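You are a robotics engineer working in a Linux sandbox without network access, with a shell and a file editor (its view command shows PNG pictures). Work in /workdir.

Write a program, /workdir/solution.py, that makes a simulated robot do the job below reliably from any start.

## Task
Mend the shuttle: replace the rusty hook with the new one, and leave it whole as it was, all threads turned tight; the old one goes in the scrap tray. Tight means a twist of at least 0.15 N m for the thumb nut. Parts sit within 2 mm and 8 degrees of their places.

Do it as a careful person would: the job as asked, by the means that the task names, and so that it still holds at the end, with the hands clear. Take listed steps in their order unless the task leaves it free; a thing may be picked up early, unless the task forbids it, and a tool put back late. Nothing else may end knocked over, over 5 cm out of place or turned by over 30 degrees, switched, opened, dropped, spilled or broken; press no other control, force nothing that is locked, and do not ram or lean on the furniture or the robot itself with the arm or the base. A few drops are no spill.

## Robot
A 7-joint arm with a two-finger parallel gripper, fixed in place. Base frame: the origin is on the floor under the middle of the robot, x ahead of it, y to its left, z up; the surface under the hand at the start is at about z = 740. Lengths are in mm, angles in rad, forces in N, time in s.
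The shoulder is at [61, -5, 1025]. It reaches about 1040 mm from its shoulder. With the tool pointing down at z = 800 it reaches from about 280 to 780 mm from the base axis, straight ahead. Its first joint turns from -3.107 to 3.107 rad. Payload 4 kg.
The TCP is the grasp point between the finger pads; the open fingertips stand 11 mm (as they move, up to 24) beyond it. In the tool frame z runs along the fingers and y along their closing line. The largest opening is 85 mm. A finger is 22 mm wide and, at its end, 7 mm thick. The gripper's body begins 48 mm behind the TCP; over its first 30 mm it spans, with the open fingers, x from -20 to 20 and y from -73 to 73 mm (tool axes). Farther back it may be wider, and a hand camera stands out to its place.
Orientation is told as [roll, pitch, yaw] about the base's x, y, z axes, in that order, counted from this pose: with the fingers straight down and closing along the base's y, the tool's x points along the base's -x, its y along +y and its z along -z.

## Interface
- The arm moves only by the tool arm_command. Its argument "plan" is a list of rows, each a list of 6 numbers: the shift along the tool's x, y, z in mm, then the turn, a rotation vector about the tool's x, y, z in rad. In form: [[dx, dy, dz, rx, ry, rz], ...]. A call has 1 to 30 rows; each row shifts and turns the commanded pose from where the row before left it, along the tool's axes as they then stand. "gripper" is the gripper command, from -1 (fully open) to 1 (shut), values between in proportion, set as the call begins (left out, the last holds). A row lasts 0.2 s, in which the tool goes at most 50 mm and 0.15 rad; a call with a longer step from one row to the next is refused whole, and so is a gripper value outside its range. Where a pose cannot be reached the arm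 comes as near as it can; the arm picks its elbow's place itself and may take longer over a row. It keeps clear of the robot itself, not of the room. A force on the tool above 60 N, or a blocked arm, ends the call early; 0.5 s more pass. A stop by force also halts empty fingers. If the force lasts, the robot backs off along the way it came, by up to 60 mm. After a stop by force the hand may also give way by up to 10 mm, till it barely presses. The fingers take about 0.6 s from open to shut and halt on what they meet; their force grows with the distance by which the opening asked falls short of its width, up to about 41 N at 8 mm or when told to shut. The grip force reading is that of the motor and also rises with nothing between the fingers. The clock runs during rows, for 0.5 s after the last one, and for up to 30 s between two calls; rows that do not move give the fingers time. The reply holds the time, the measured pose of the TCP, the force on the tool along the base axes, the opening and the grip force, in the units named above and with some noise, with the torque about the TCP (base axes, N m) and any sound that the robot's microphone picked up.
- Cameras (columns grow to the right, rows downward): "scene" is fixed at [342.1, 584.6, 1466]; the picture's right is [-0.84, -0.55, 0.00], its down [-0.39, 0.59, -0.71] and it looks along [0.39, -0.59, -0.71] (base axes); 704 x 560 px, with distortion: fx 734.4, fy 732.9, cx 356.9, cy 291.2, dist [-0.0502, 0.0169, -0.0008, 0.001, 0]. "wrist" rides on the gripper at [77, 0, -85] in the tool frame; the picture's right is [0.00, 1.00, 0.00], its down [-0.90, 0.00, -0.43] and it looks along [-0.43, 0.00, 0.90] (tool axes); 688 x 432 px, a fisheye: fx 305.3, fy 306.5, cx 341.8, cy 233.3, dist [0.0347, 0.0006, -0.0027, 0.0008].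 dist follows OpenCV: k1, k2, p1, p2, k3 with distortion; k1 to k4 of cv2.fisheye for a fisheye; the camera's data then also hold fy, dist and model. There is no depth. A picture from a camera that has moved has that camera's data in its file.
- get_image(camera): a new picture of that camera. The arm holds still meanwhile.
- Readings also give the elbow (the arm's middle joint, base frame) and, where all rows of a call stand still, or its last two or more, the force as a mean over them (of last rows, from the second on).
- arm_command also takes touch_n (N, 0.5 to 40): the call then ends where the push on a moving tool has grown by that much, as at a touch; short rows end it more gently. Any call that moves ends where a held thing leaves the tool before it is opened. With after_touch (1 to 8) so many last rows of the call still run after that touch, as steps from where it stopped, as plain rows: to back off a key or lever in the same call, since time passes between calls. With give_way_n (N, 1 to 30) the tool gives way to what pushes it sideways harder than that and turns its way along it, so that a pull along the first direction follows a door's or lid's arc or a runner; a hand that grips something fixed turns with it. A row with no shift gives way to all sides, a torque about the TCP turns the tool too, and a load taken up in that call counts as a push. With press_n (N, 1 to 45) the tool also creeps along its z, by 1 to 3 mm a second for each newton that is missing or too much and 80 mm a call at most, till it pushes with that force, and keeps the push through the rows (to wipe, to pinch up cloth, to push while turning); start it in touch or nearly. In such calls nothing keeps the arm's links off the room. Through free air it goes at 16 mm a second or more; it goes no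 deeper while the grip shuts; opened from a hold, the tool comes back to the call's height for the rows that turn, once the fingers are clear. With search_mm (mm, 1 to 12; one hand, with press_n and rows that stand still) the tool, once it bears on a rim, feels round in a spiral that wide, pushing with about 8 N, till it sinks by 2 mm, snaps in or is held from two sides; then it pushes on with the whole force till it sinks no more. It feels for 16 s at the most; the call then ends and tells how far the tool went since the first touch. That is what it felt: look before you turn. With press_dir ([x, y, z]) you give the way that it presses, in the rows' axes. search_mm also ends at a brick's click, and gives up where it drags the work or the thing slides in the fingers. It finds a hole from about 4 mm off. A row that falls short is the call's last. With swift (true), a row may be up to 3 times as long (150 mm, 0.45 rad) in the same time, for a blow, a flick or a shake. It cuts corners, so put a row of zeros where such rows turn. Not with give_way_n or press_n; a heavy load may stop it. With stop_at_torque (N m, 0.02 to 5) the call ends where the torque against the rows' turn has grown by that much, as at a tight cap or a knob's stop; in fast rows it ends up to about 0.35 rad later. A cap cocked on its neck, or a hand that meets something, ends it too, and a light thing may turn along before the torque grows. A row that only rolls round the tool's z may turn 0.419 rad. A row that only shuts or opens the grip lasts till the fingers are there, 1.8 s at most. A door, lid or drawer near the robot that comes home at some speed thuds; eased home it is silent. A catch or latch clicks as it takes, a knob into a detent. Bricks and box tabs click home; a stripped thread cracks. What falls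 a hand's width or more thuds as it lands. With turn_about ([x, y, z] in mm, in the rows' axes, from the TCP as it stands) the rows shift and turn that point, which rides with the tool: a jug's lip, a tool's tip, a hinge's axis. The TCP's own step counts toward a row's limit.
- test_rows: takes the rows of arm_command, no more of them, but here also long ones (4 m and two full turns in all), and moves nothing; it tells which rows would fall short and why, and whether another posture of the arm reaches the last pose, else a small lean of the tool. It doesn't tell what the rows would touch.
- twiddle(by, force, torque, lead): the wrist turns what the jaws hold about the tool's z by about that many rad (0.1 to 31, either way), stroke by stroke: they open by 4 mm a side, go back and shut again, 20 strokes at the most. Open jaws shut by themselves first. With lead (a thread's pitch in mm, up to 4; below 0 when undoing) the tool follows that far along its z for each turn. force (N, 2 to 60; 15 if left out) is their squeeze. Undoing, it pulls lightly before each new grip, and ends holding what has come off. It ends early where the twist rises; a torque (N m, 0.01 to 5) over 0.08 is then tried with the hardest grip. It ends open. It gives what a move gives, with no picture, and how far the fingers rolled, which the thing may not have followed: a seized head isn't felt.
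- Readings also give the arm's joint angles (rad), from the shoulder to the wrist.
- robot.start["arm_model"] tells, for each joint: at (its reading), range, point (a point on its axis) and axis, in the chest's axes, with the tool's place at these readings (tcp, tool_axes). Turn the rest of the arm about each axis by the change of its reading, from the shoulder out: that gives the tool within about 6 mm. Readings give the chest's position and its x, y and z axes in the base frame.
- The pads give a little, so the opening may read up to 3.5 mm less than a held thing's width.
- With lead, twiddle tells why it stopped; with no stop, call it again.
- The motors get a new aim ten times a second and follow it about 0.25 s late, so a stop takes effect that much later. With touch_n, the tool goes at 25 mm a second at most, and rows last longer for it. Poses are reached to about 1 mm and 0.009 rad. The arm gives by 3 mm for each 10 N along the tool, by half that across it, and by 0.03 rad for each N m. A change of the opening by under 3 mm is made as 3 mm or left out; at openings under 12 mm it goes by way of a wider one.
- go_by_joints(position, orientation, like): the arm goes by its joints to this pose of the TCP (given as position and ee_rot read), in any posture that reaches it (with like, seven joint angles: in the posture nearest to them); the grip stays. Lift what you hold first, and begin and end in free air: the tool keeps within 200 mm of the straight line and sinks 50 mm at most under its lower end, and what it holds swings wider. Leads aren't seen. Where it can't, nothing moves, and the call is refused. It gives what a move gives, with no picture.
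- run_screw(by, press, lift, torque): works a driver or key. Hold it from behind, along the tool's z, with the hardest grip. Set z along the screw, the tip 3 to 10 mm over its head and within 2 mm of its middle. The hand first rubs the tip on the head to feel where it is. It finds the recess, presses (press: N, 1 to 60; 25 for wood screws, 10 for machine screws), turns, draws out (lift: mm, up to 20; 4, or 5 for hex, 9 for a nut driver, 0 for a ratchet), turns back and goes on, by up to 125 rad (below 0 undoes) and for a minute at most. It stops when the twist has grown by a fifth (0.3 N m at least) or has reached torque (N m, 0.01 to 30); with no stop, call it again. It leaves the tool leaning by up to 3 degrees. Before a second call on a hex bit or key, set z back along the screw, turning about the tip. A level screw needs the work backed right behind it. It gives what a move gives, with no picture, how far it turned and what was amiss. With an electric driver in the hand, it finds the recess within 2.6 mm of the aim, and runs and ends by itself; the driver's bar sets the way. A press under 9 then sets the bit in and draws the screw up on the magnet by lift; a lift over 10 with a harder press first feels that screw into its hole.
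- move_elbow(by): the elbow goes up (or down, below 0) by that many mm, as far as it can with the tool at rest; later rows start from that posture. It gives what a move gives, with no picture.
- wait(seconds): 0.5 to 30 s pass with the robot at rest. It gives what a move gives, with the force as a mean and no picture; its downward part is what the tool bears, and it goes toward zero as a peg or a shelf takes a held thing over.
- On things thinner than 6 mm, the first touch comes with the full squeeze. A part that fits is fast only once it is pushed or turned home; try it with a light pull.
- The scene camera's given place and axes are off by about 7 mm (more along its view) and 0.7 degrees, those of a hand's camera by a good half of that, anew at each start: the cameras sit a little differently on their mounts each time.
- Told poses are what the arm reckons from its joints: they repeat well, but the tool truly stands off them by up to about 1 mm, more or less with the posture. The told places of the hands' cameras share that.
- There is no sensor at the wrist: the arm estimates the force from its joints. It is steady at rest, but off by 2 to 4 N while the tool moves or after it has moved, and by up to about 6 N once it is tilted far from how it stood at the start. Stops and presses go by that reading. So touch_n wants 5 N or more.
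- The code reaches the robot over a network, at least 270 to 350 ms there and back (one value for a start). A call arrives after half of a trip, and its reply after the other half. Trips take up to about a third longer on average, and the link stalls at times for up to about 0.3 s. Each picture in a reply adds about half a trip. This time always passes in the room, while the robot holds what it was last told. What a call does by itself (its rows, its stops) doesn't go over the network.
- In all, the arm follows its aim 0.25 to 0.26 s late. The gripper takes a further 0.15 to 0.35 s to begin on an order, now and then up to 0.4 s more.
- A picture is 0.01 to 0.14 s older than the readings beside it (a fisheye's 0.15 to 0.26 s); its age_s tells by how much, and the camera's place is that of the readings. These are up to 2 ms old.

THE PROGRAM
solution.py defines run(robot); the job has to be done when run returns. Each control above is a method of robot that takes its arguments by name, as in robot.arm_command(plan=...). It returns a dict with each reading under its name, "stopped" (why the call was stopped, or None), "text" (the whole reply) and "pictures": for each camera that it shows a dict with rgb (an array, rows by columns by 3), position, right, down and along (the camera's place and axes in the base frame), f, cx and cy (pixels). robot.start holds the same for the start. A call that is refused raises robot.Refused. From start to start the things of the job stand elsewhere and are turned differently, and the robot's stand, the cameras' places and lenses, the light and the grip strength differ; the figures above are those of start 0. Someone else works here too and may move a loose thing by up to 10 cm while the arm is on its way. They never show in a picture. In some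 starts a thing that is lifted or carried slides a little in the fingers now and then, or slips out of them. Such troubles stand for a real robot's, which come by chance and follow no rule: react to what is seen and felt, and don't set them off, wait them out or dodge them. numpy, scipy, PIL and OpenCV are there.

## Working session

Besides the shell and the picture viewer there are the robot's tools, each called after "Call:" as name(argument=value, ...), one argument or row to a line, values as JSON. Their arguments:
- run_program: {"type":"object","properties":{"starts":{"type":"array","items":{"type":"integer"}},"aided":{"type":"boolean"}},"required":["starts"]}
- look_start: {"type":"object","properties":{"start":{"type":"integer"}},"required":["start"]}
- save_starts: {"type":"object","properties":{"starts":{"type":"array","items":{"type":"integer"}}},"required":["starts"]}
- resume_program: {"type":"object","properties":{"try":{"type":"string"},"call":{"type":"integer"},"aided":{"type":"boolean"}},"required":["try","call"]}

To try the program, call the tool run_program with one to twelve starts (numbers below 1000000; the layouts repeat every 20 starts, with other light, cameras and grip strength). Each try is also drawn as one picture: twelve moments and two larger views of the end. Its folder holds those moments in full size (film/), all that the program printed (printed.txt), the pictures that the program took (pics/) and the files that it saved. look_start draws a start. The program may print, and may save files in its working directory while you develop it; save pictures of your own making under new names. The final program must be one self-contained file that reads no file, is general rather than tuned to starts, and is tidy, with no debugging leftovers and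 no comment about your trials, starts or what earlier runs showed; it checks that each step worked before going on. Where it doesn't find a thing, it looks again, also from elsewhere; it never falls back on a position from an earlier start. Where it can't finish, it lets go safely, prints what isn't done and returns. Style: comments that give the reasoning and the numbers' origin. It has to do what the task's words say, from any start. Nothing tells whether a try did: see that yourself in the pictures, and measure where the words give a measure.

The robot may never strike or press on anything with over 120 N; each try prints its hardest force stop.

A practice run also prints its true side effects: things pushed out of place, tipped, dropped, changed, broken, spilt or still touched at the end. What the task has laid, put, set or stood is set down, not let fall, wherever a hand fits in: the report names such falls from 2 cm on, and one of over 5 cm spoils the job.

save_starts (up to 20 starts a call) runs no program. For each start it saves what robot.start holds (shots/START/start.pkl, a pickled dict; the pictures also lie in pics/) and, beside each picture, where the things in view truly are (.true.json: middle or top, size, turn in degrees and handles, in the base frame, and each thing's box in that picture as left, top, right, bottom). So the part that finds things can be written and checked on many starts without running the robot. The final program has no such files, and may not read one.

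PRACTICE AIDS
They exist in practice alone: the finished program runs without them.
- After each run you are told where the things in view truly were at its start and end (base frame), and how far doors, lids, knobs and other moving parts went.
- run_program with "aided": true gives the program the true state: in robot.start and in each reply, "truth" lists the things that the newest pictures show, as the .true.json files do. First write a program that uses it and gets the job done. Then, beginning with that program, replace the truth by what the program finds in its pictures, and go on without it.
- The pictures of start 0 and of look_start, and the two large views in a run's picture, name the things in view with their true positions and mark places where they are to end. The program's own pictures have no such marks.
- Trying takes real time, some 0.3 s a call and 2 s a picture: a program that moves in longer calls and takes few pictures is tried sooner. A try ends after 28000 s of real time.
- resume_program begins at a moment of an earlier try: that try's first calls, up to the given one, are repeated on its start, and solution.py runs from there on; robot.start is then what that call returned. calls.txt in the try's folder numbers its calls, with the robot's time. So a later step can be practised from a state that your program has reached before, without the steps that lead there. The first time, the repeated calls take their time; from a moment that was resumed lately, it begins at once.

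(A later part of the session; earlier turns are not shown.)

View /workdir/pics/a.png

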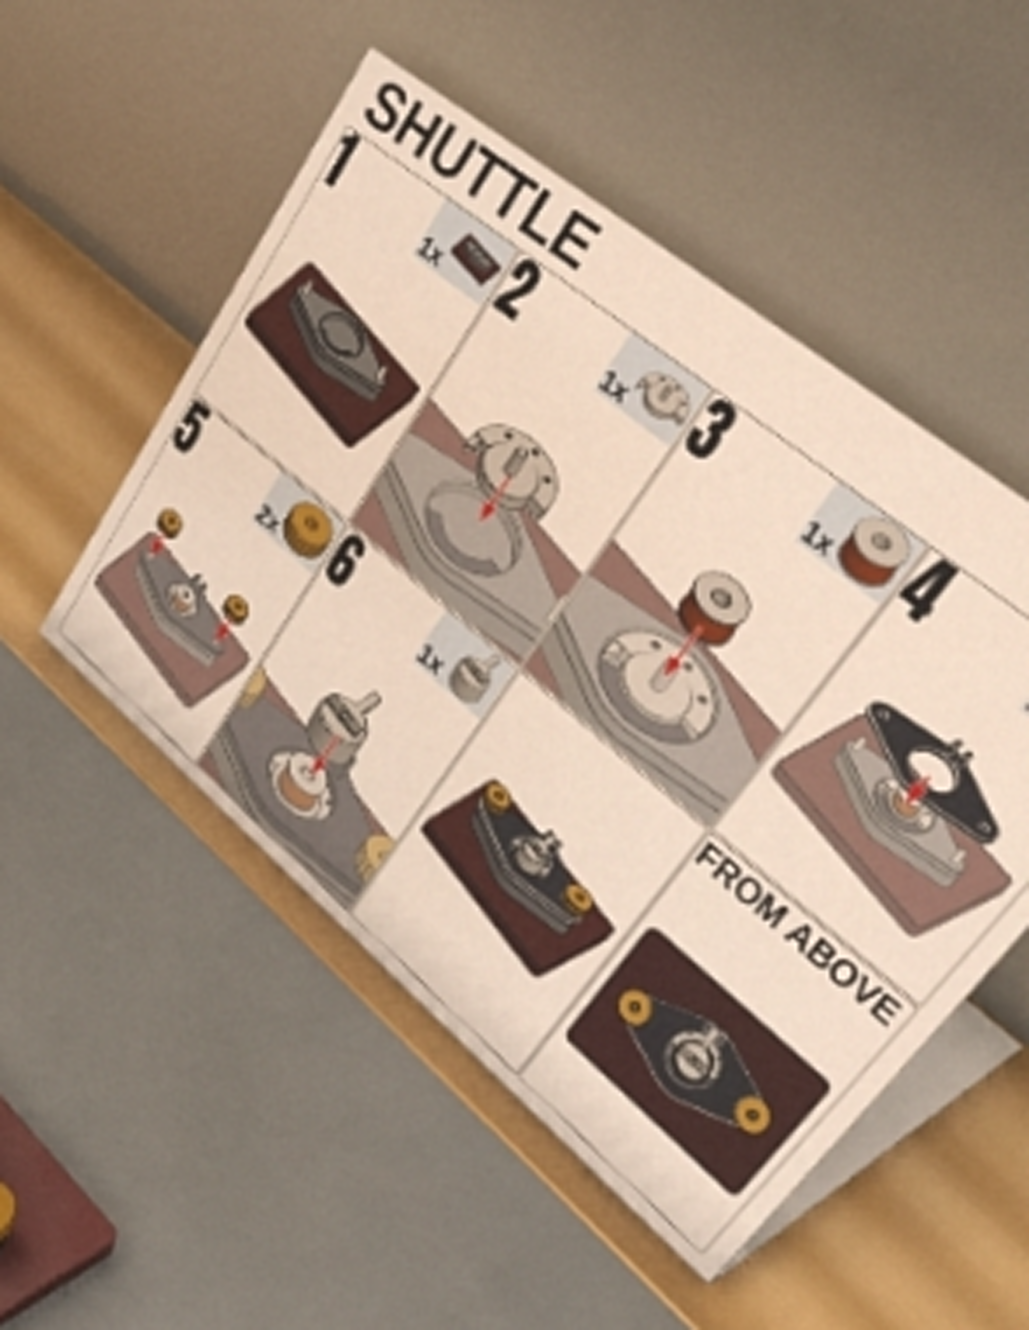

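```bash
mkdir -p /workdir/dev; cd /workdir; cat > dev/base.py <<'EOF'
import numpy as np, cv2, pickle
from scipy.spatial.transform import Rotation as Rot
DOWN = np.diag([-1.0, 1.0, -1.0])
def rot_of(rpy): return Rot.from_euler('xyz', rpy).as_matrix() @ DOWN
def short(r): return ' | '.join(l for l in r['text'].split('\n') if not l.startswith(('chest','elbow','pictures')))
class Arm:
    def __init__(s, robot):
        s.r = robot; s.last = robot.start; s.sync(); s.n=0
    def sync(s):
        s.p = np.array(s.last['position'], float); s.R = rot_of(s.last['ee_rot'])
    def rows(s, p, R, step=45., turn=0.14):
        p = np.array(p,float)
        rv = Rot.from_matrix(s.R.T @ R).as_rotvec()
        n = max(1, int(np.ceil(max(np.linalg.norm(p - s.p) / step, np.linalg.norm(rv) / turn))))
        out = []; Rc = s.R.copy(); dR = Rot.from_rotvec(rv / n).as_matrix()
        for i in range(n):
            out.append([*map(float, Rc.T @ (p - s.p) / n), *map(float, rv / n)]); Rc = Rc @ dR
        return out
    def go(s, p, R=None, step=45., say=True, **kw):
        R = s.R if R is None else (rot_of(R) if np.ndim(R)==1 else R)
        rows = s.rows(p, R, step)
        for i in range(0, len(rows), 30):
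            s.last = s.r.arm_command(plan=rows[i:i+30], **kw)
            if s.last['stopped']: break
        if s.last['stopped']: s.sync()
        else: s.p = np.array(p, float); s.R = R
        if say: print('GO', np.round(p,1), kw, short(s.last))
        return s.last
    def cmd(s, **kw):
        s.last = s.r.arm_command(**kw); print('CMD', {k:v for k,v in kw.items() if k!='plan'}, short(s.last)); return s.last
    def grip(s, g, n=4):
        return s.cmd(plan=[[0]*6]*n, gripper=g)
    def pic(s, name, cam='wrist'):
        r = s.r.get_image(camera=cam)
        p = r['pictures'][cam]
        pickle.dump({'pic':p,'r':{k:v for k,v in r.items() if k not in('pictures','scene','wrist')}}, open(f'{name}.pkl','wb'))
        return r
def truth(r, name):
    return [t for t in r['truth'] if t['name']==name]
EOF
cat dev/base.py > solution.py; cat >> solution.py <<'EOF'
def run(robot):
    a = Arm(robot)
    print(robot.start['truth'])
    c = np.array(truth(robot.start,'race cover')[0]['centre'])
    a.go([c[0]-30,c[1],950],[0,0,0]); print(list(a.last['pictures']))
    a.pic('p0')
    a.go([c[0],c[1],850],[0,0,0]); a.pic('p1')
    a.go([c[0],c[1],830],[0,0,0]); a.pic('p2')
    # camera straight down above the race
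    a.go([c[0]+30,c[1],850],[0,0.44,0]); a.pic('p3')
    a.go([c[0]+30,c[1]-150,815],[0,0.44,0]); a.pic('p4')
    a.go([c[0],c[1]-150,805],[0,0,0]); a.pic('p5')
    a.go([c[0]+40,c[1]-200,850],[0,0,0]); a.pic('p6')
    a.go([c[0],c[1],950],[0,0,0])
    for k,dy in enumerate([130,0,-130]):
        a.go([c[0]+150,c[1]+dy,900],[0,-0.6,0]); a.pic(f'b{k}')
    a.go([c[0]-30,c[1],950],[0,0,0])
EOF
```

```text
(no output)
```

Call:
run_program(
  starts=[1],
  aided=true,
)

```text
start 1: the program ran to its end; ended at 24 s after 22 calls; force stops 0; side effects: none; picture: runs/003_start1/film.png
truly, at the start (base frame, mm): new hook middle [604.0, -195.0, 770.0], turned -90.0 degrees; race cover middle [608.0, -45.0, 792.0], turned -90.0 degrees; bobbin holder middle [615.0, -45.0, 793.0], turned -90.0 degrees; thumb nut middle [608.0, 5.0, 797.0], turned -90.0 degrees; thumb nut middle [608.0, -95.0, 797.0], turned -90.0 degrees; rusty hook middle [612.0, -45.0, 788.0], turned -90.0 degrees; scrap top [610.0, 180.0, 757.0], turned -90.0 degrees; shuttle race middle [608.0, -45.0, 776.0], turned -90.0 degrees; shuttle repair board middle [670.0, -45.0, 750.0], turned -90.0 degrees; scrap tray middle [610.0, 180.0, 764.0], turned -90.0 degrees
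truly, at the end (base frame, mm): new hook middle [604.0, -195.0, 770.0], turned -90.0 degrees; race cover middle [608.0, -45.0, 792.0], turned -90.0 degrees; bobbin holder middle [615.0, -45.0, 793.0], turned -90.0 degrees; thumb nut middle [608.0, 5.0, 797.0], turned -90.0 degrees; thumb nut middle [608.0, -95.0, 797.0], turned -90.0 degrees; rusty hook middle [612.0, -45.0, 788.0], turned -90.0 degrees; scrap top [610.0, 180.0, 757.0], turned -90.0 degrees; shuttle race middle [608.0, -45.0, 776.0], turned -90.0 degrees; scrap tray middle [610.0, 180.0, 764.0], turned -90.0 degrees; shuttle repair board middle [670.0, -45.0, 750.0], turned -90.0 degrees; shuttle leaflet middle [936.0, -64.0, 873.0], turned -89.0 degrees
1.794, 0.435, 1.272, 2.051, 3.063] | out of reach, approached as far as the arm can: row 2 (row 2: joint 6, 7 at its end (1 is at the shoulder); short by 10.0 mm and 0.0 rad) | joints allow a turn about the tool's z of: [6.109, 0.0]
GO [ 608. -195.  805.] {} t: 11.7 | position: [605.9, -109.5, 824.1] | ee_rot: [0.0, -0.011, -0.001] | contact_force: [-0.8, -1.4, 0.5] | torque: [0.26, -0.01, 0.0] | opening: 85.3 | grip_force: 0.0 | joint angles: [2.318, -1.316, 1.635, 1.436, 1.316, 1.534, 2.538] | joints allow a turn about the tool's z of: [6.283, -0.524]
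GO [ 648. -245.  850.] {} t: 13.4 | position: [645.4, -159.3, 870.1] | ee_rot: [0.002, -0.005, 0.0] | contact_force: [0.4, -0.3, 1.5] | torque: [-0.08, 0.12, 0.07] | opening: 85.3 | grip_force: 0.1 | joint angles: [2.358, -1.283, 1.62, 1.15, 1.286, 1.639, 2.772] | joints allow a turn about the tool's z of: [6.283, -0.175]
GO [608. -45. 950.] {} t: 15.9 | position: [605.2, 40.9, 969.7] | ee_rot: [-0.005, -0.009, -0.004] | contact_force: [-1.1, 0.3, 0.9] | torque: [0.0, -0.17, 0.06] | opening: 85.3 | grip_force: 0.1 | joint angles: [2.609, -1.086, 1.557, 1.272, 1.119, 1.719, 2.361] | joints allow a turn about the tool's z of: [5.934, -0.698]
GO [758.  85. 900.] {} t: 17.8 | position: [755.6, 170.1, 919.9] | ee_rot: [-0.002, -0.597, 0.0] | contact_force: [-2.7, 0.4, 0.4] | torque: [-0.02, -0.17, 0.09] | opening: 85.3 | grip_force: 0.0 | joint angles: [2.834, -1.168, 1.728, 1.417, 1.698, 1.223, 1.96] | joints allow a turn about the tool's z of: [5.061, -1.047]
GO [758. -45. 900.] {} t: 19.7 | position: [755.2, 40.1, 920.7] | ee_rot: [0.002, -0.604, 0.0] | contact_force: [-1.6, 0.1, 0.8] | torque: [-0.03, 0.0, 0.22] | opening: 85.3 | grip_force: 0.0 | joint angles: [2.543, -1.166, 1.682, 1.531, 1.669, 1.129, 2.115] | joints allow a turn about the tool's z of: [5.236, -0.873]
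GO [ 758. -175.  900.] {} t: 21.6 | position: [755.1, -89.6, 920.5] | ee_rot: [0.002, -0.604, 0.0] | contact_force: [-4.1, 0.8, 1.8] | torque: [0.09, -0.21, 0.05] | opening: 85.3 | grip_force: 0.1 | joint angles: [2.304, -1.215, 1.621, 1.504, 1.613, 1.08, 2.382] | joints allow a turn about the tool's z of: [5.411, -0.524]
GO [578. -45. 950.] {} t: 24.1 | position: [575.2, 40.9, 969.6] | ee_rot: [-0.002, -0.017, -0.003] | contact_force: [0.2, -0.9, 0.8] | torque: [0.15, 0.16, -0.05] | opening: 85.3 | grip_force: 0.1 | joint angles: [2.541, -1.025, 1.576, 1.407, 1.044, 1.641, 2.313] | joints allow a turn about the tool's z of: [5.934, -0.873]
```

```bash
cd /workdir; ls runs/003_start1 runs/003_start1/pics; cut -c1-900 runs/003_start1/printed.txt | head -9; cat runs/003_start1/calls.txt | cut -c1-200
```

```text
runs/003_start1:
b0.pkl
b1.pkl
b2.pkl
calls.txt
film
film.png
p0.pkl
p1.pkl
p2.pkl
p3.pkl
p4.pkl
p5.pkl
p6.pkl
pics
printed.txt
solution.py

runs/003_start1/pics:
000_scene.json
000_scene.png
000_wrist.json
000_wrist.png
002_wrist.json
002_wrist.png
004_wrist.json
004_wrist.png
007_wrist.json
007_wrist.png
009_wrist.json
009_wrist.png
011_wrist.json
011_wrist.png
014_wrist.json
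014_wrist.png
016_wrist.json
016_wrist.png
020_wrist.json
020_wrist.png
022_wrist.json
022_wrist.png
024_wrist.json
024_wrist.png
[{'name': 'new hook', 'centre': [604.0, -195.0, 770.0], 'size': [43.0, 35.0, 17.0], 'yaw': -90.0, 'tilt': 0, 'foot_top_z': [761.0, 778.0]}, {'name': 'race cover', 'centre': [608.0, -45.0, 792.0], 'size': [122.0, 58.0, 15.0], 'yaw': -90.0, 'tilt': 0, 'foot_top_z': [785.0, 800.0]}, {'name': 'bobbin holder', 'centre': [615.0, -45.0, 793.0], 'size': [25.0, 38.0, 16.0], 'yaw': -90.0, 'tilt': 0, 'foot_top_z': [785.0, 801.0]}, {'name': 'thumb nut', 'centre': [608.0, 5.0, 797.0], 'size': [24.0, 24.0, 14.0], 'yaw': -90.0, 'tilt': 0, 'foot_top_z': [790.0, 804.0]}, {'name': 'thumb nut', 'centre': [608.0, -95.0, 797.0], 'size': [24.0, 24.0, 14.0], 'yaw': -90.0, 'tilt': 0, 'foot_top_z': [790.0, 804.0]}, {'name': 'rusty hook', 'centre': [612.0, -45.0, 788.0], 'size': [43.0, 35.0, 17.0], 'yaw': -90.0, 'tilt': 0, 'foot_top_z': [779.0, 796.0]}, {'name': 'scrap', 'top': [610.0, 180.0, 757.0], 'size': [104
GO [578. -45. 950.] {} t: 1.7 | position: [578.0, -44.4, 948.9] | ee_rot: [0.0, 0.002, -0.003] | contact_force: [-2.7, -2.0, 2.6] | torque: [0.27, -0.33, -0.09] | opening: 85.3 | grip_force: 0.1 | joint angles: [2.393, -0.979, 1.724, 1.412, 0.962, 1.534, 2.536] | joints allow a turn about the tool's z of: [6.283, -0.698]
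[]
GO [608. -45. 850.] {} t: 3.6 | position: [608.5, -44.5, 849.8] | ee_rot: [0.0, 0.002, -0.002] | contact_force: [-2.2, 0.7, 1.9] | torque: [-0.12, -0.19, -0.01] | opening: 85.3 | grip_force: 0.0 | joint angles: [2.452, -1.131, 1.843, 1.426, 1.087, 1.393, 2.508] | joints allow a turn about the tool's z of: [6.283, -0.524]
GO [608. -45. 830.] {} t: 5.1 | position: [608.1, -44.7, 830.0] | ee_rot: [0.0, -0.002, -0.002] | contact_force: [-1.0, -0.9, 2.5] | torque: [0.13, -0.05, 0.02] | opening: 85.3 | grip_force: 0.1 | joint angles: [2.45, -1.157, 1.859, 1.449, 1.115, 1.36, 2.491] | joints allow a turn about the tool's z of: [6.283, -0.524]
GO [638. -45. 850.] {} t: 7.4 | position: [637.5, -45.2, 850.2] | ee_rot: [0.002, 0.436, -0.003] | contact_force: [0.1, -0.3, 1.0] | torque: [0.01, 0.12, -0.16] | opening: 85.3 | grip_force: 0.0 | joint angles: [2.866, -1.356, 1.977, 0.469, 1.038, 2.016, 2.967] | joints allow a turn about the tool's z of: [6.283, 0.0]
GO [ 638. -195.  815.] {} t: 9.3 | position: [635.4, -110.1, 834.1] | ee_rot: [0.0, 0.436, -0.003] | contact_force: [0.3, 0.2, 3.0] | torque: [-0.11, -0.19, -0.02] | opening: 85.3 | grip_force: 0.1 | joint angles: [2.784, -1.419, 1.794, 0.435, 1.272, 2.051, 3.063] | out of reach, approached as far as the arm can: row 2 (row 2: joint 6, 7 at its end (1 is at the shoulder); short by 10.0 mm and 0.0 rad) | joints allow a turn about the tool's z of: [6.109, 0.0]
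GO [ 608. -195.  805.] {} t: 11.7 | position: [605.9, -109.5, 824.1] | ee_rot: [0.0, -0.011, -0.001] | contact_force: [-0.8, -1.4, 0.5] | torque: [0.26, -0.01, 0.0] | opening: 85.3 | grip_force: 0.0 | joint angles: [2.318, -1.316, 1.635, 1.436, 1.316, 1.534, 2.538] | joints allow a turn about the tool's z of: [6.283, -0.524]
GO [ 648. -245.  850.] {} t: 13.4 | position: [645.4, -159.3, 870.1] | ee_rot: [0.002, -0.005, 0.0] | contact_force: [0.4, -0.3, 1.5] | torque: [-0.08, 0.12, 0.07] | opening: 85.3 | grip_force: 0.1 | joint angles: [2.358, -1.283, 1.62, 1.15, 1.286, 1.639, 2.772] | joints allow a turn about the tool's z of: [6.283, -0.175]
1 1.7 s arm_command
2 2.0 s get_image
3 3.6 s arm_command
4 3.9 s get_image
5 5.1 s arm_command
6 5.4 s get_image
7 7.4 s arm_command
8 7.7 s get_image
9 9.3 s arm_command
10 9.7 s get_image
11 11.7 s arm_command
12 12.0 s get_image
13 13.4 s arm_command
14 13.7 s get_image
15 15.9 s arm_command
16 17.8 s arm_command
17 18.1 s get_image
18 19.7 s arm_command
19 20.0 s get_image
20 21.6 s arm_command
21 21.9 s get_image
22 24.1 s arm_command
```

View /workdir/runs/003_start1/film.png

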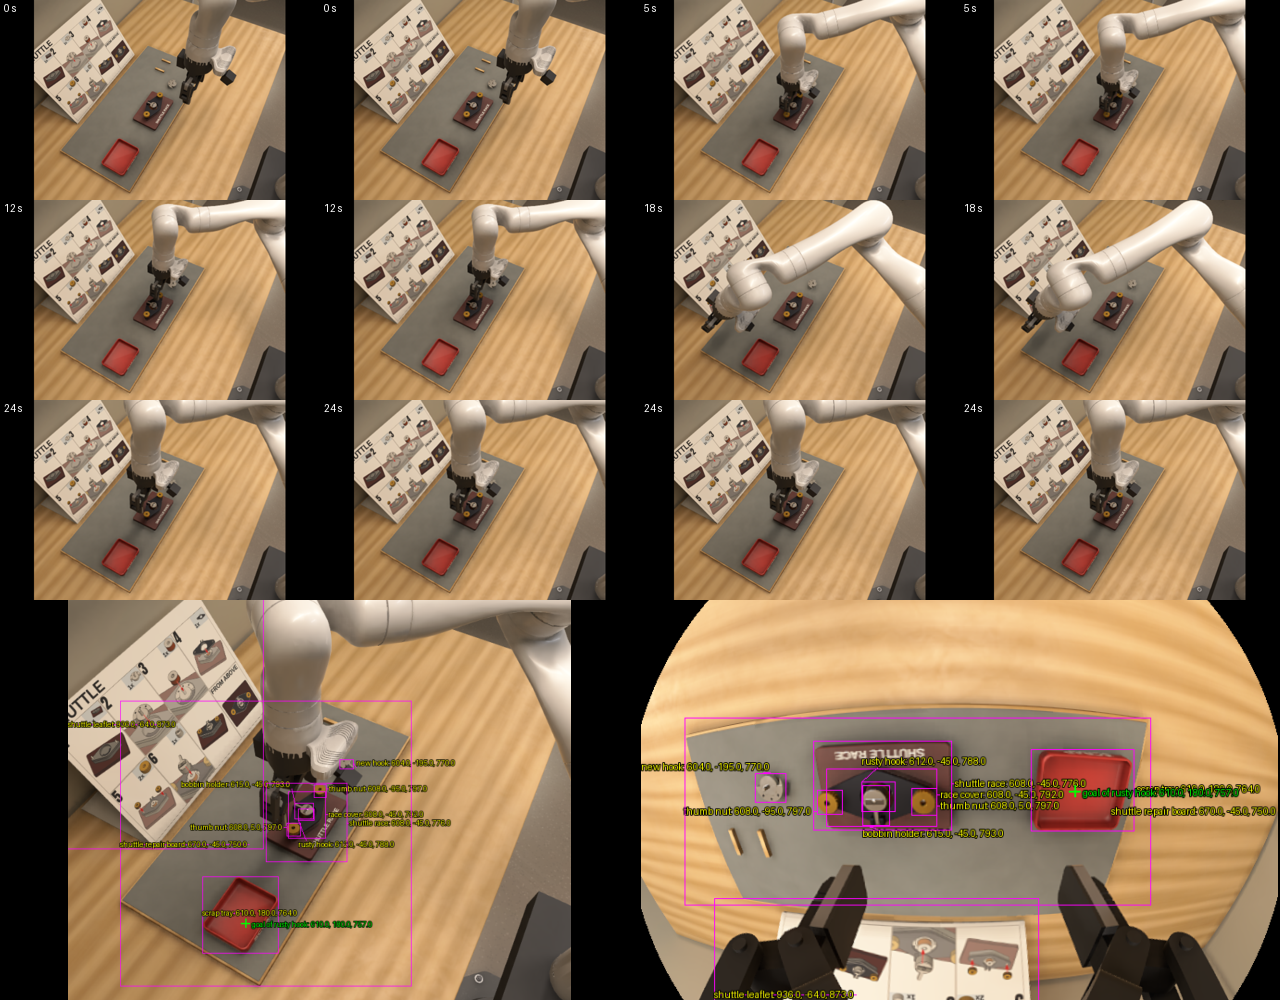

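```bash
cd /workdir; cat > dev/mont.py <<'EOF'
import sys,pickle,cv2,numpy as np
# usage: mont.py out cols scale crop(l,t,r,b|-) files...
out,cols,sc,crop=sys.argv[1],int(sys.argv[2]),float(sys.argv[3]),sys.argv[4]
ims=[]
for f in sys.argv[5:]:
    im=pickle.load(open(f,'rb'))['pic']['rgb'][:,:,::-1] if f.endswith('pkl') else cv2.imread(f)
    if crop!='-':
        l,t,r,b=map(int,crop.split(',')); im=im[t:b,l:r]
    im=cv2.resize(np.ascontiguousarray(im),None,fx=sc,fy=sc,interpolation=cv2.INTER_CUBIC if sc>=1 else cv2.INTER_AREA)
    cv2.putText(im,f.split('/')[-1][:-4],(4,16),0,0.55,(0,255,0),2)
    ims.append(im)
h=max(i.shape[0] for i in ims); w=max(i.shape[1] for i in ims)
ims=[np.pad(i,((0,h-i.shape[0]),(0,w-i.shape[1]),(0,0))) for i in ims]
while len(ims)%cols: ims.append(ims[0]*0)
cv2.imwrite(out,np.vstack([np.hstack(ims[i:i+cols]) for i in range(0,len(ims),cols)]))
EOF
R=runs/003_start1; python3 dev/mont.py pics/a.png 2 2.4 140,60,540,360 $R/p1.pkl $R/p2.pkl $R/p3.pkl $R/p6.pkl;  python3 dev/mont.py pics/b.png 2 1.45 - $R/b0.pkl $R/b1.pkl $R/b2.pkl
```

```text
(no output)
```

View /workdir/pics/a.png

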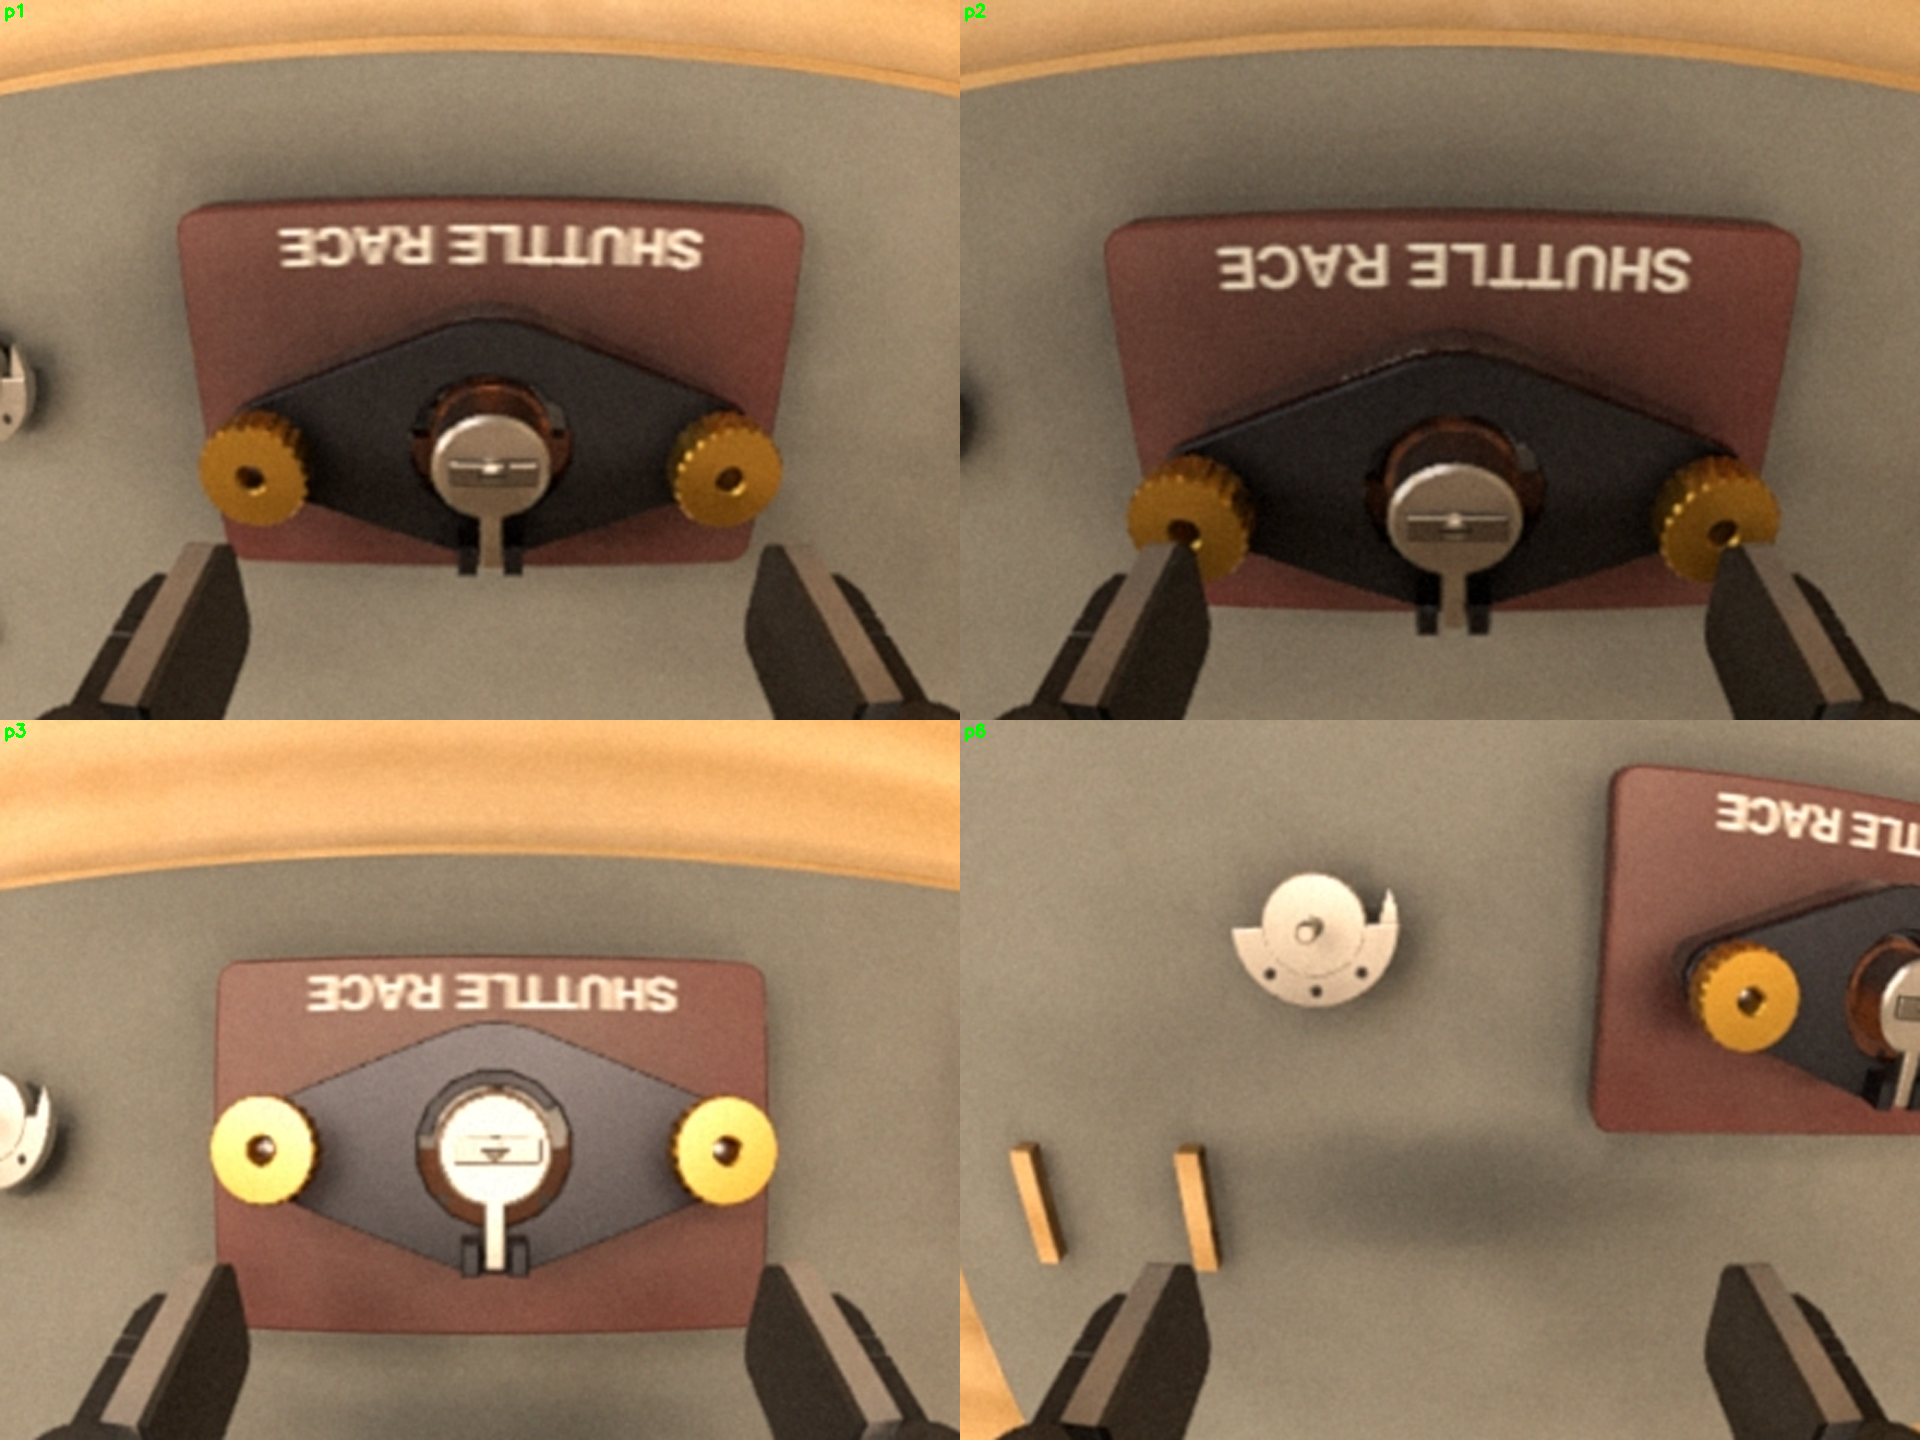

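View /workdir/pics/b.png

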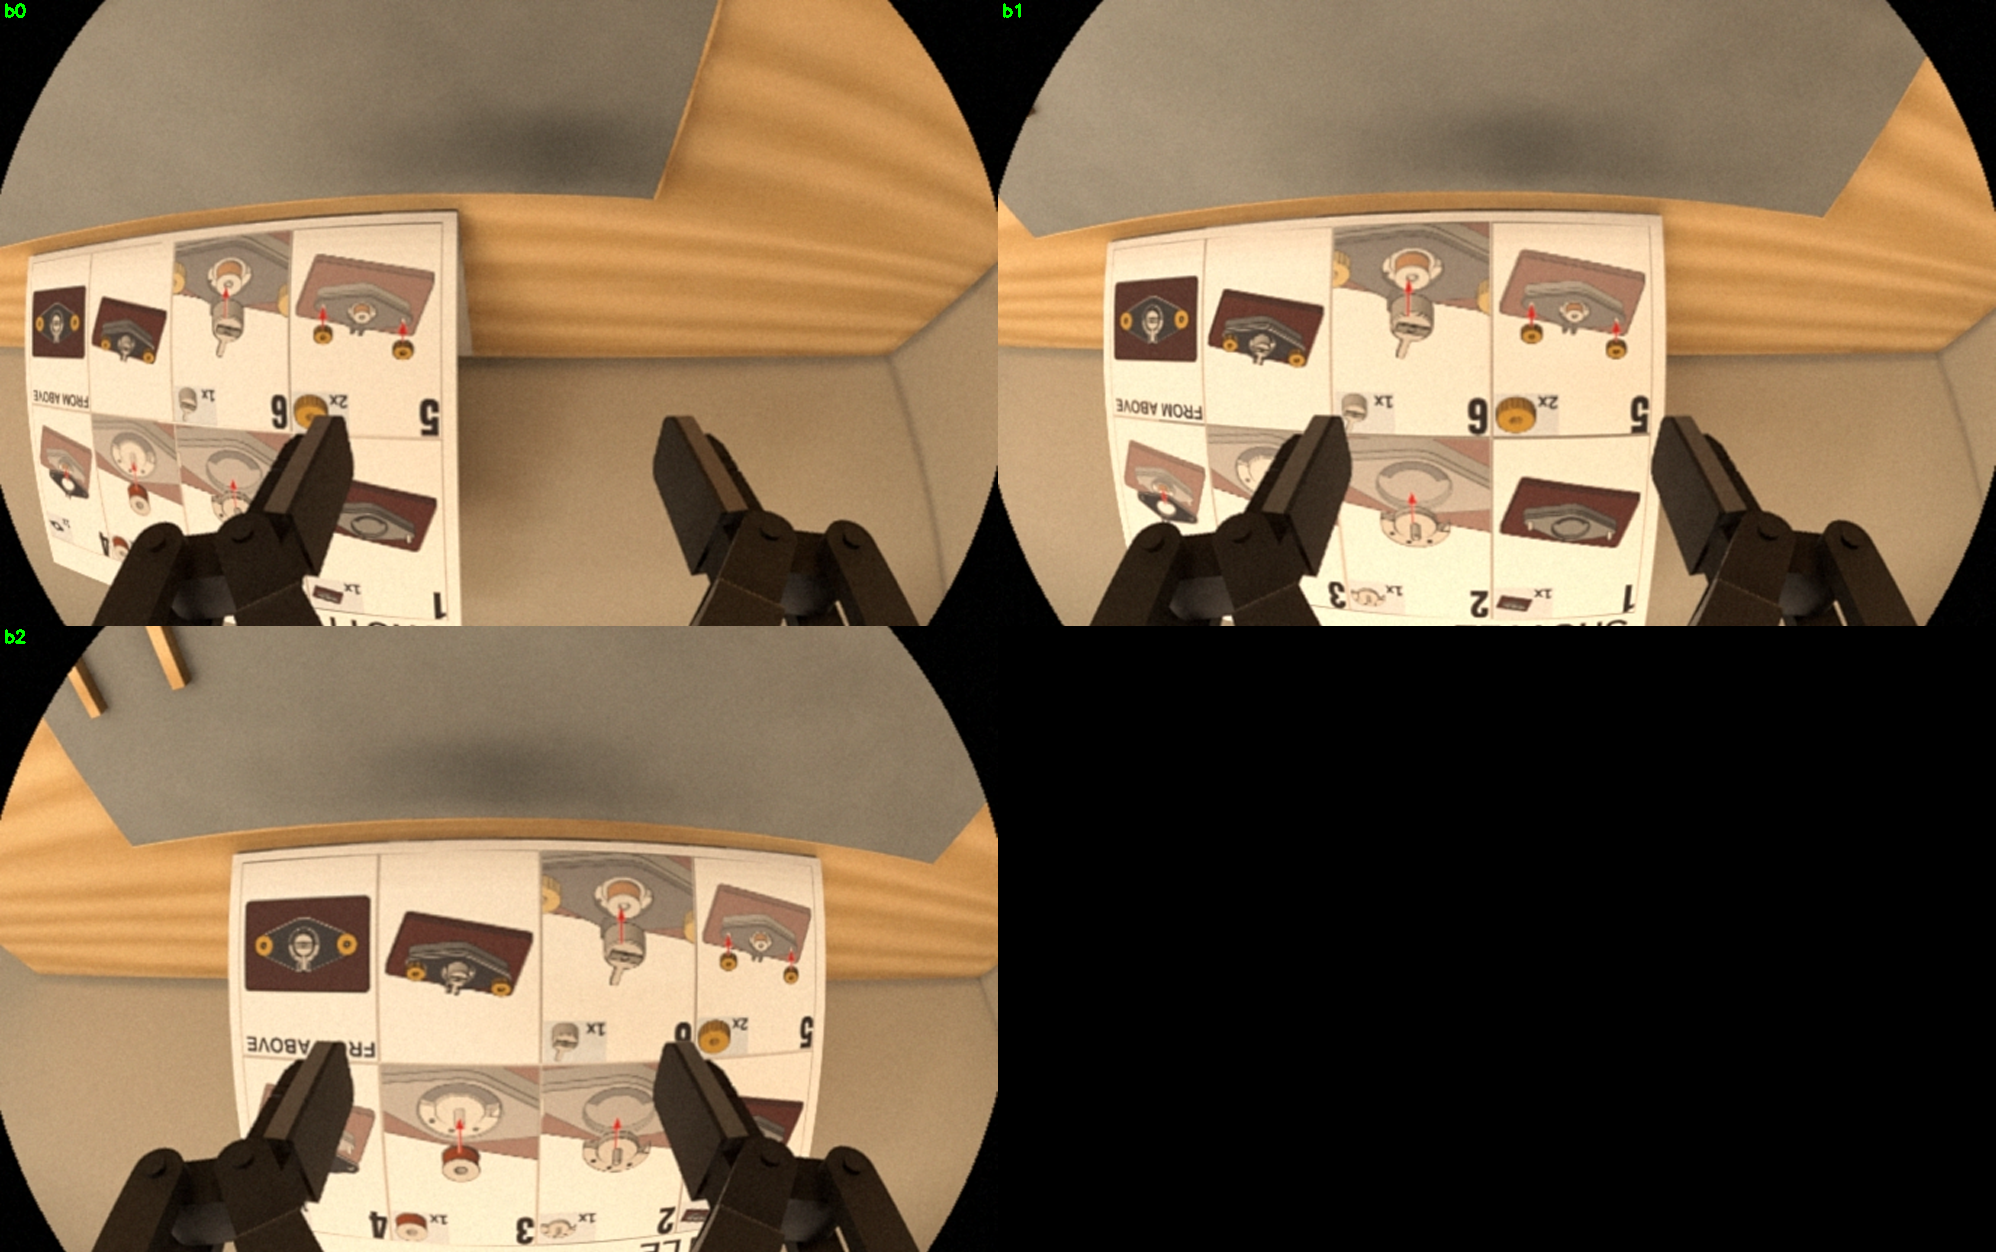

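```bash
cd /workdir; cat >> dev/base.py <<'EOF'
def G(w): return float(np.clip(1 - 2*w/85., -1, 1))
def settle(a, p, R, n=3, tol=0.25):
    R = rot_of(R) if np.ndim(R)==1 else R
    p=np.array(p,float)
    a.sync(); a.go(p,R,say=False)
    for i in range(n):
        a.sync()
        e=np.linalg.norm(a.p-p); er=Rot.from_matrix(a.R.T@R).magnitude()
        print('  settle',i,np.round(a.p-p,2),round(er,4))
        if e<tol and er<0.003: break
        a.go(p,R,say=False)
def home(a,p):
    q1=np.arctan2(p[1],p[0]-60)
    a.last=a.r.go_by_joints(position=[float(v) for v in p],orientation=[0,0,np.pi],like=[q1,0.6,0,1.3,0,1.25,-q1]); print(short(a.last)); a.sync()
def T(r,*names):
    for t in r.get('truth',[]):
        if not names or t['name'] in names: print('   T',t['name'],t.get('centre'),t.get('size'),t.get('yaw'),t.get('tilt'),t.get('foot_top_z'))
Y=[0,0,np.pi]
EOF
cat dev/base.py > solution.py; cat >> solution.py <<'EOF'
def run(robot):
    a = Arm(robot)
    c = np.array(truth(robot.start,'race cover')[0]['centre'])
    home(a,[c[0],c[1],950])
    a.pic('p0')
    x,y=c[0]+10,c[1]+120
    settle(a,[x,y,800],Y)
    for w in [85,58,25,5]:
        a.grip(G(w))
        a.go([x,y,750],step=2,touch_n=6)
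        print(short(robot.wait(seconds=0.5)))
        a.go([x,y,790])
    a.grip(G(40))
    a.go([x,y,860])
    settle(a,[c[0],c[1],850],Y)
    for i in range(3): print(short(a.r.wait(seconds=0.5)))
    a.pic('p1')
    settle(a,[c[0],c[1],816],Y)
    a.grip(G(20)); a.pic('p2')
    a.go([c[0],c[1],822],step=1)
    a.go([c[0],c[1],850],step=5)
    T(a.pic('p3'))
    a.go([c[0],c[1]+40,850]); T(a.pic('p4'))
EOF
```

```text
(no output)
```

Call:
run_program(
  starts=[1],
  aided=true,
)

```text
start 1: the program ran to its end; ended at 69 s after 43 calls; force stops 0; side effects: sr case is still touched; picture: runs/004_start1/film.png
truly, at the start (base frame, mm): new hook middle [604.0, -195.0, 770.0], turned -90.0 degrees; race cover middle [608.0, -45.0, 792.0], turned -90.0 degrees; bobbin holder middle [615.0, -45.0, 793.0], turned -90.0 degrees; thumb nut middle [608.0, 5.0, 797.0], turned -90.0 degrees; thumb nut middle [608.0, -95.0, 797.0], turned -90.0 degrees; rusty hook middle [612.0, -45.0, 788.0], turned -90.0 degrees; scrap top [610.0, 180.0, 757.0], turned -90.0 degrees; shuttle race middle [608.0, -45.0, 776.0], turned -90.0 degrees; shuttle repair board middle [670.0, -45.0, 750.0], turned -90.0 degrees; scrap tray middle [610.0, 180.0, 764.0], turned -90.0 degrees
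truly, at the end (base frame, mm): new hook middle [604.0, -195.0, 770.0], turned -90.0 degrees; shuttle bobbin middle [608.0, -45.0, 791.0], turned -90.0 degrees; race cover middle [608.0, -45.0, 792.0], turned -90.0 degrees; bobbin holder middle [615.0, -5.0, 827.0], turned -90.0 degrees; thumb nut middle [608.0, 5.0, 797.0], turned -91.0 degrees; thumb nut middle [608.0, -95.0, 797.0], turned -90.0 degrees; rusty hook middle [612.0, -45.0, 788.0], turned -90.0 degrees; scrap top [610.0, 181.0, 757.0], turned -90.0 degrees; shuttle race middle [608.0, -45.0, 776.0], turned -90.0 degrees; shuttle repair board middle [670.0, -45.0, 750.0], turned -90.0 degrees; scrap tray middle [610.0, 181.0, 764.0], turned -90.0 degrees; shuttle leaflet middle [936.0, -64.0, 873.0], turned -89.0 degrees
44.8, 851.0] | ee_rot: [0.004, -0.005, 3.14] | contact_force: [-0.7, 0.2, 0.8] | torque: [-0.06, -0.13, -0.12] | opening: 24.4 | grip_force: 11.8 | joint angles: [-0.08, 0.754, 0.002, 1.393, 0.003, 1.0, 0.079] | joints allow a turn about the tool's z of: [3.84, -3.665]
   T new hook [604.0, -195.0, 770.0] [43.0, 35.0, 17.0] -90.0 0 [761.0, 778.0]
   T shuttle bobbin [608.0, -45.0, 791.0] [20.0, 20.0, 12.0] -90.0 0 [785.0, 797.0]
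   T race cover [608.0, -45.0, 792.0] [122.0, 58.0, 15.0] -90.0 0 [785.0, 800.0]
   T bobbin holder [615.0, -45.0, 827.0] [25.0, 38.0, 16.0] -90.0 0 [819.0, 835.0]
   T thumb nut [608.0, 5.0, 797.0] [24.0, 24.0, 14.0] -91.0 0 [790.0, 804.0]
   T thumb nut [608.0, -95.0, 797.0] [24.0, 24.0, 14.0] -90.0 0 [790.0, 804.0]
   T rusty hook [612.0, -45.0, 788.0] [43.0, 35.0, 17.0] -90.0 0 [779.0, 796.0]
   T scrap None [104.0, 84.0] -90.0 None None
   T shuttle race [608.0, -45.0, 776.0] [150.0, 100.0, 46.0] -90.0 0 [753.0, 799.0]
   T shuttle repair board [670.0, -45.0, 750.0] [620.0, 300.0, 21.0] -90.0 0 [740.0, 761.0]
   T scrap tray [610.0, 181.0, 764.0] [110.0, 90.0, 22.0] -90.0 0 [753.0, 775.0]
   T shuttle leaflet [936.0, -64.0, 873.0] [420.0, 193.0, 265.0] -89.0 0 [740.0, 1005.0]
GO [608.  -5. 850.] {} t: 68.2 | position: [608.0, -4.8, 851.1] | ee_rot: [0.003, -0.007, 3.14] | contact_force: [-0.8, -0.3, 0.8] | torque: [0.06, -0.06, 0.03] | opening: 24.4 | grip_force: 11.6 | joint angles: [-0.007, 0.75, 0.003, 1.4, 0.002, 0.998, 0.007] | joints allow a turn about the tool's z of: [3.665, -3.665]
   T new hook [604.0, -195.0, 770.0] [43.0, 35.0, 17.0] -90.0 0 [761.0, 778.0]
   T shuttle bobbin [608.0, -45.0, 791.0] [20.0, 20.0, 12.0] -90.0 0 [785.0, 797.0]
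   T race cover [608.0, -45.0, 792.0] [122.0, 58.0, 15.0] -90.0 0 [785.0, 800.0]
   T bobbin holder [615.0, -5.0, 827.0] [25.0, 38.0, 16.0] -90.0 0 [819.0, 835.0]
   T thumb nut [608.0, 5.0, 797.0] [24.0, 24.0, 14.0] -91.0 0 [790.0, 804.0]
   T thumb nut [608.0, -95.0, 797.0] [24.0, 24.0, 14.0] -90.0 0 [790.0, 804.0]
   T rusty hook [612.0, -45.0, 788.0] [43.0, 35.0, 17.0] -90.0 0 [779.0, 796.0]
   T scrap None [104.0, 84.0] -90.0 None None
   T shuttle race [608.0, -45.0, 776.0] [150.0, 100.0, 46.0] -90.0 0 [753.0, 799.0]
   T shuttle repair board [670.0, -45.0, 750.0] [620.0, 300.0, 21.0] -90.0 0 [740.0, 761.0]
   T scrap tray [610.0, 181.0, 764.0] [110.0, 90.0, 22.0] -90.0 0 [753.0, 775.0]
   T shuttle leaflet [936.0, -64.0, 873.0] [420.0, 193.0, 265.0] -89.0 0 [740.0, 1005.0]
```

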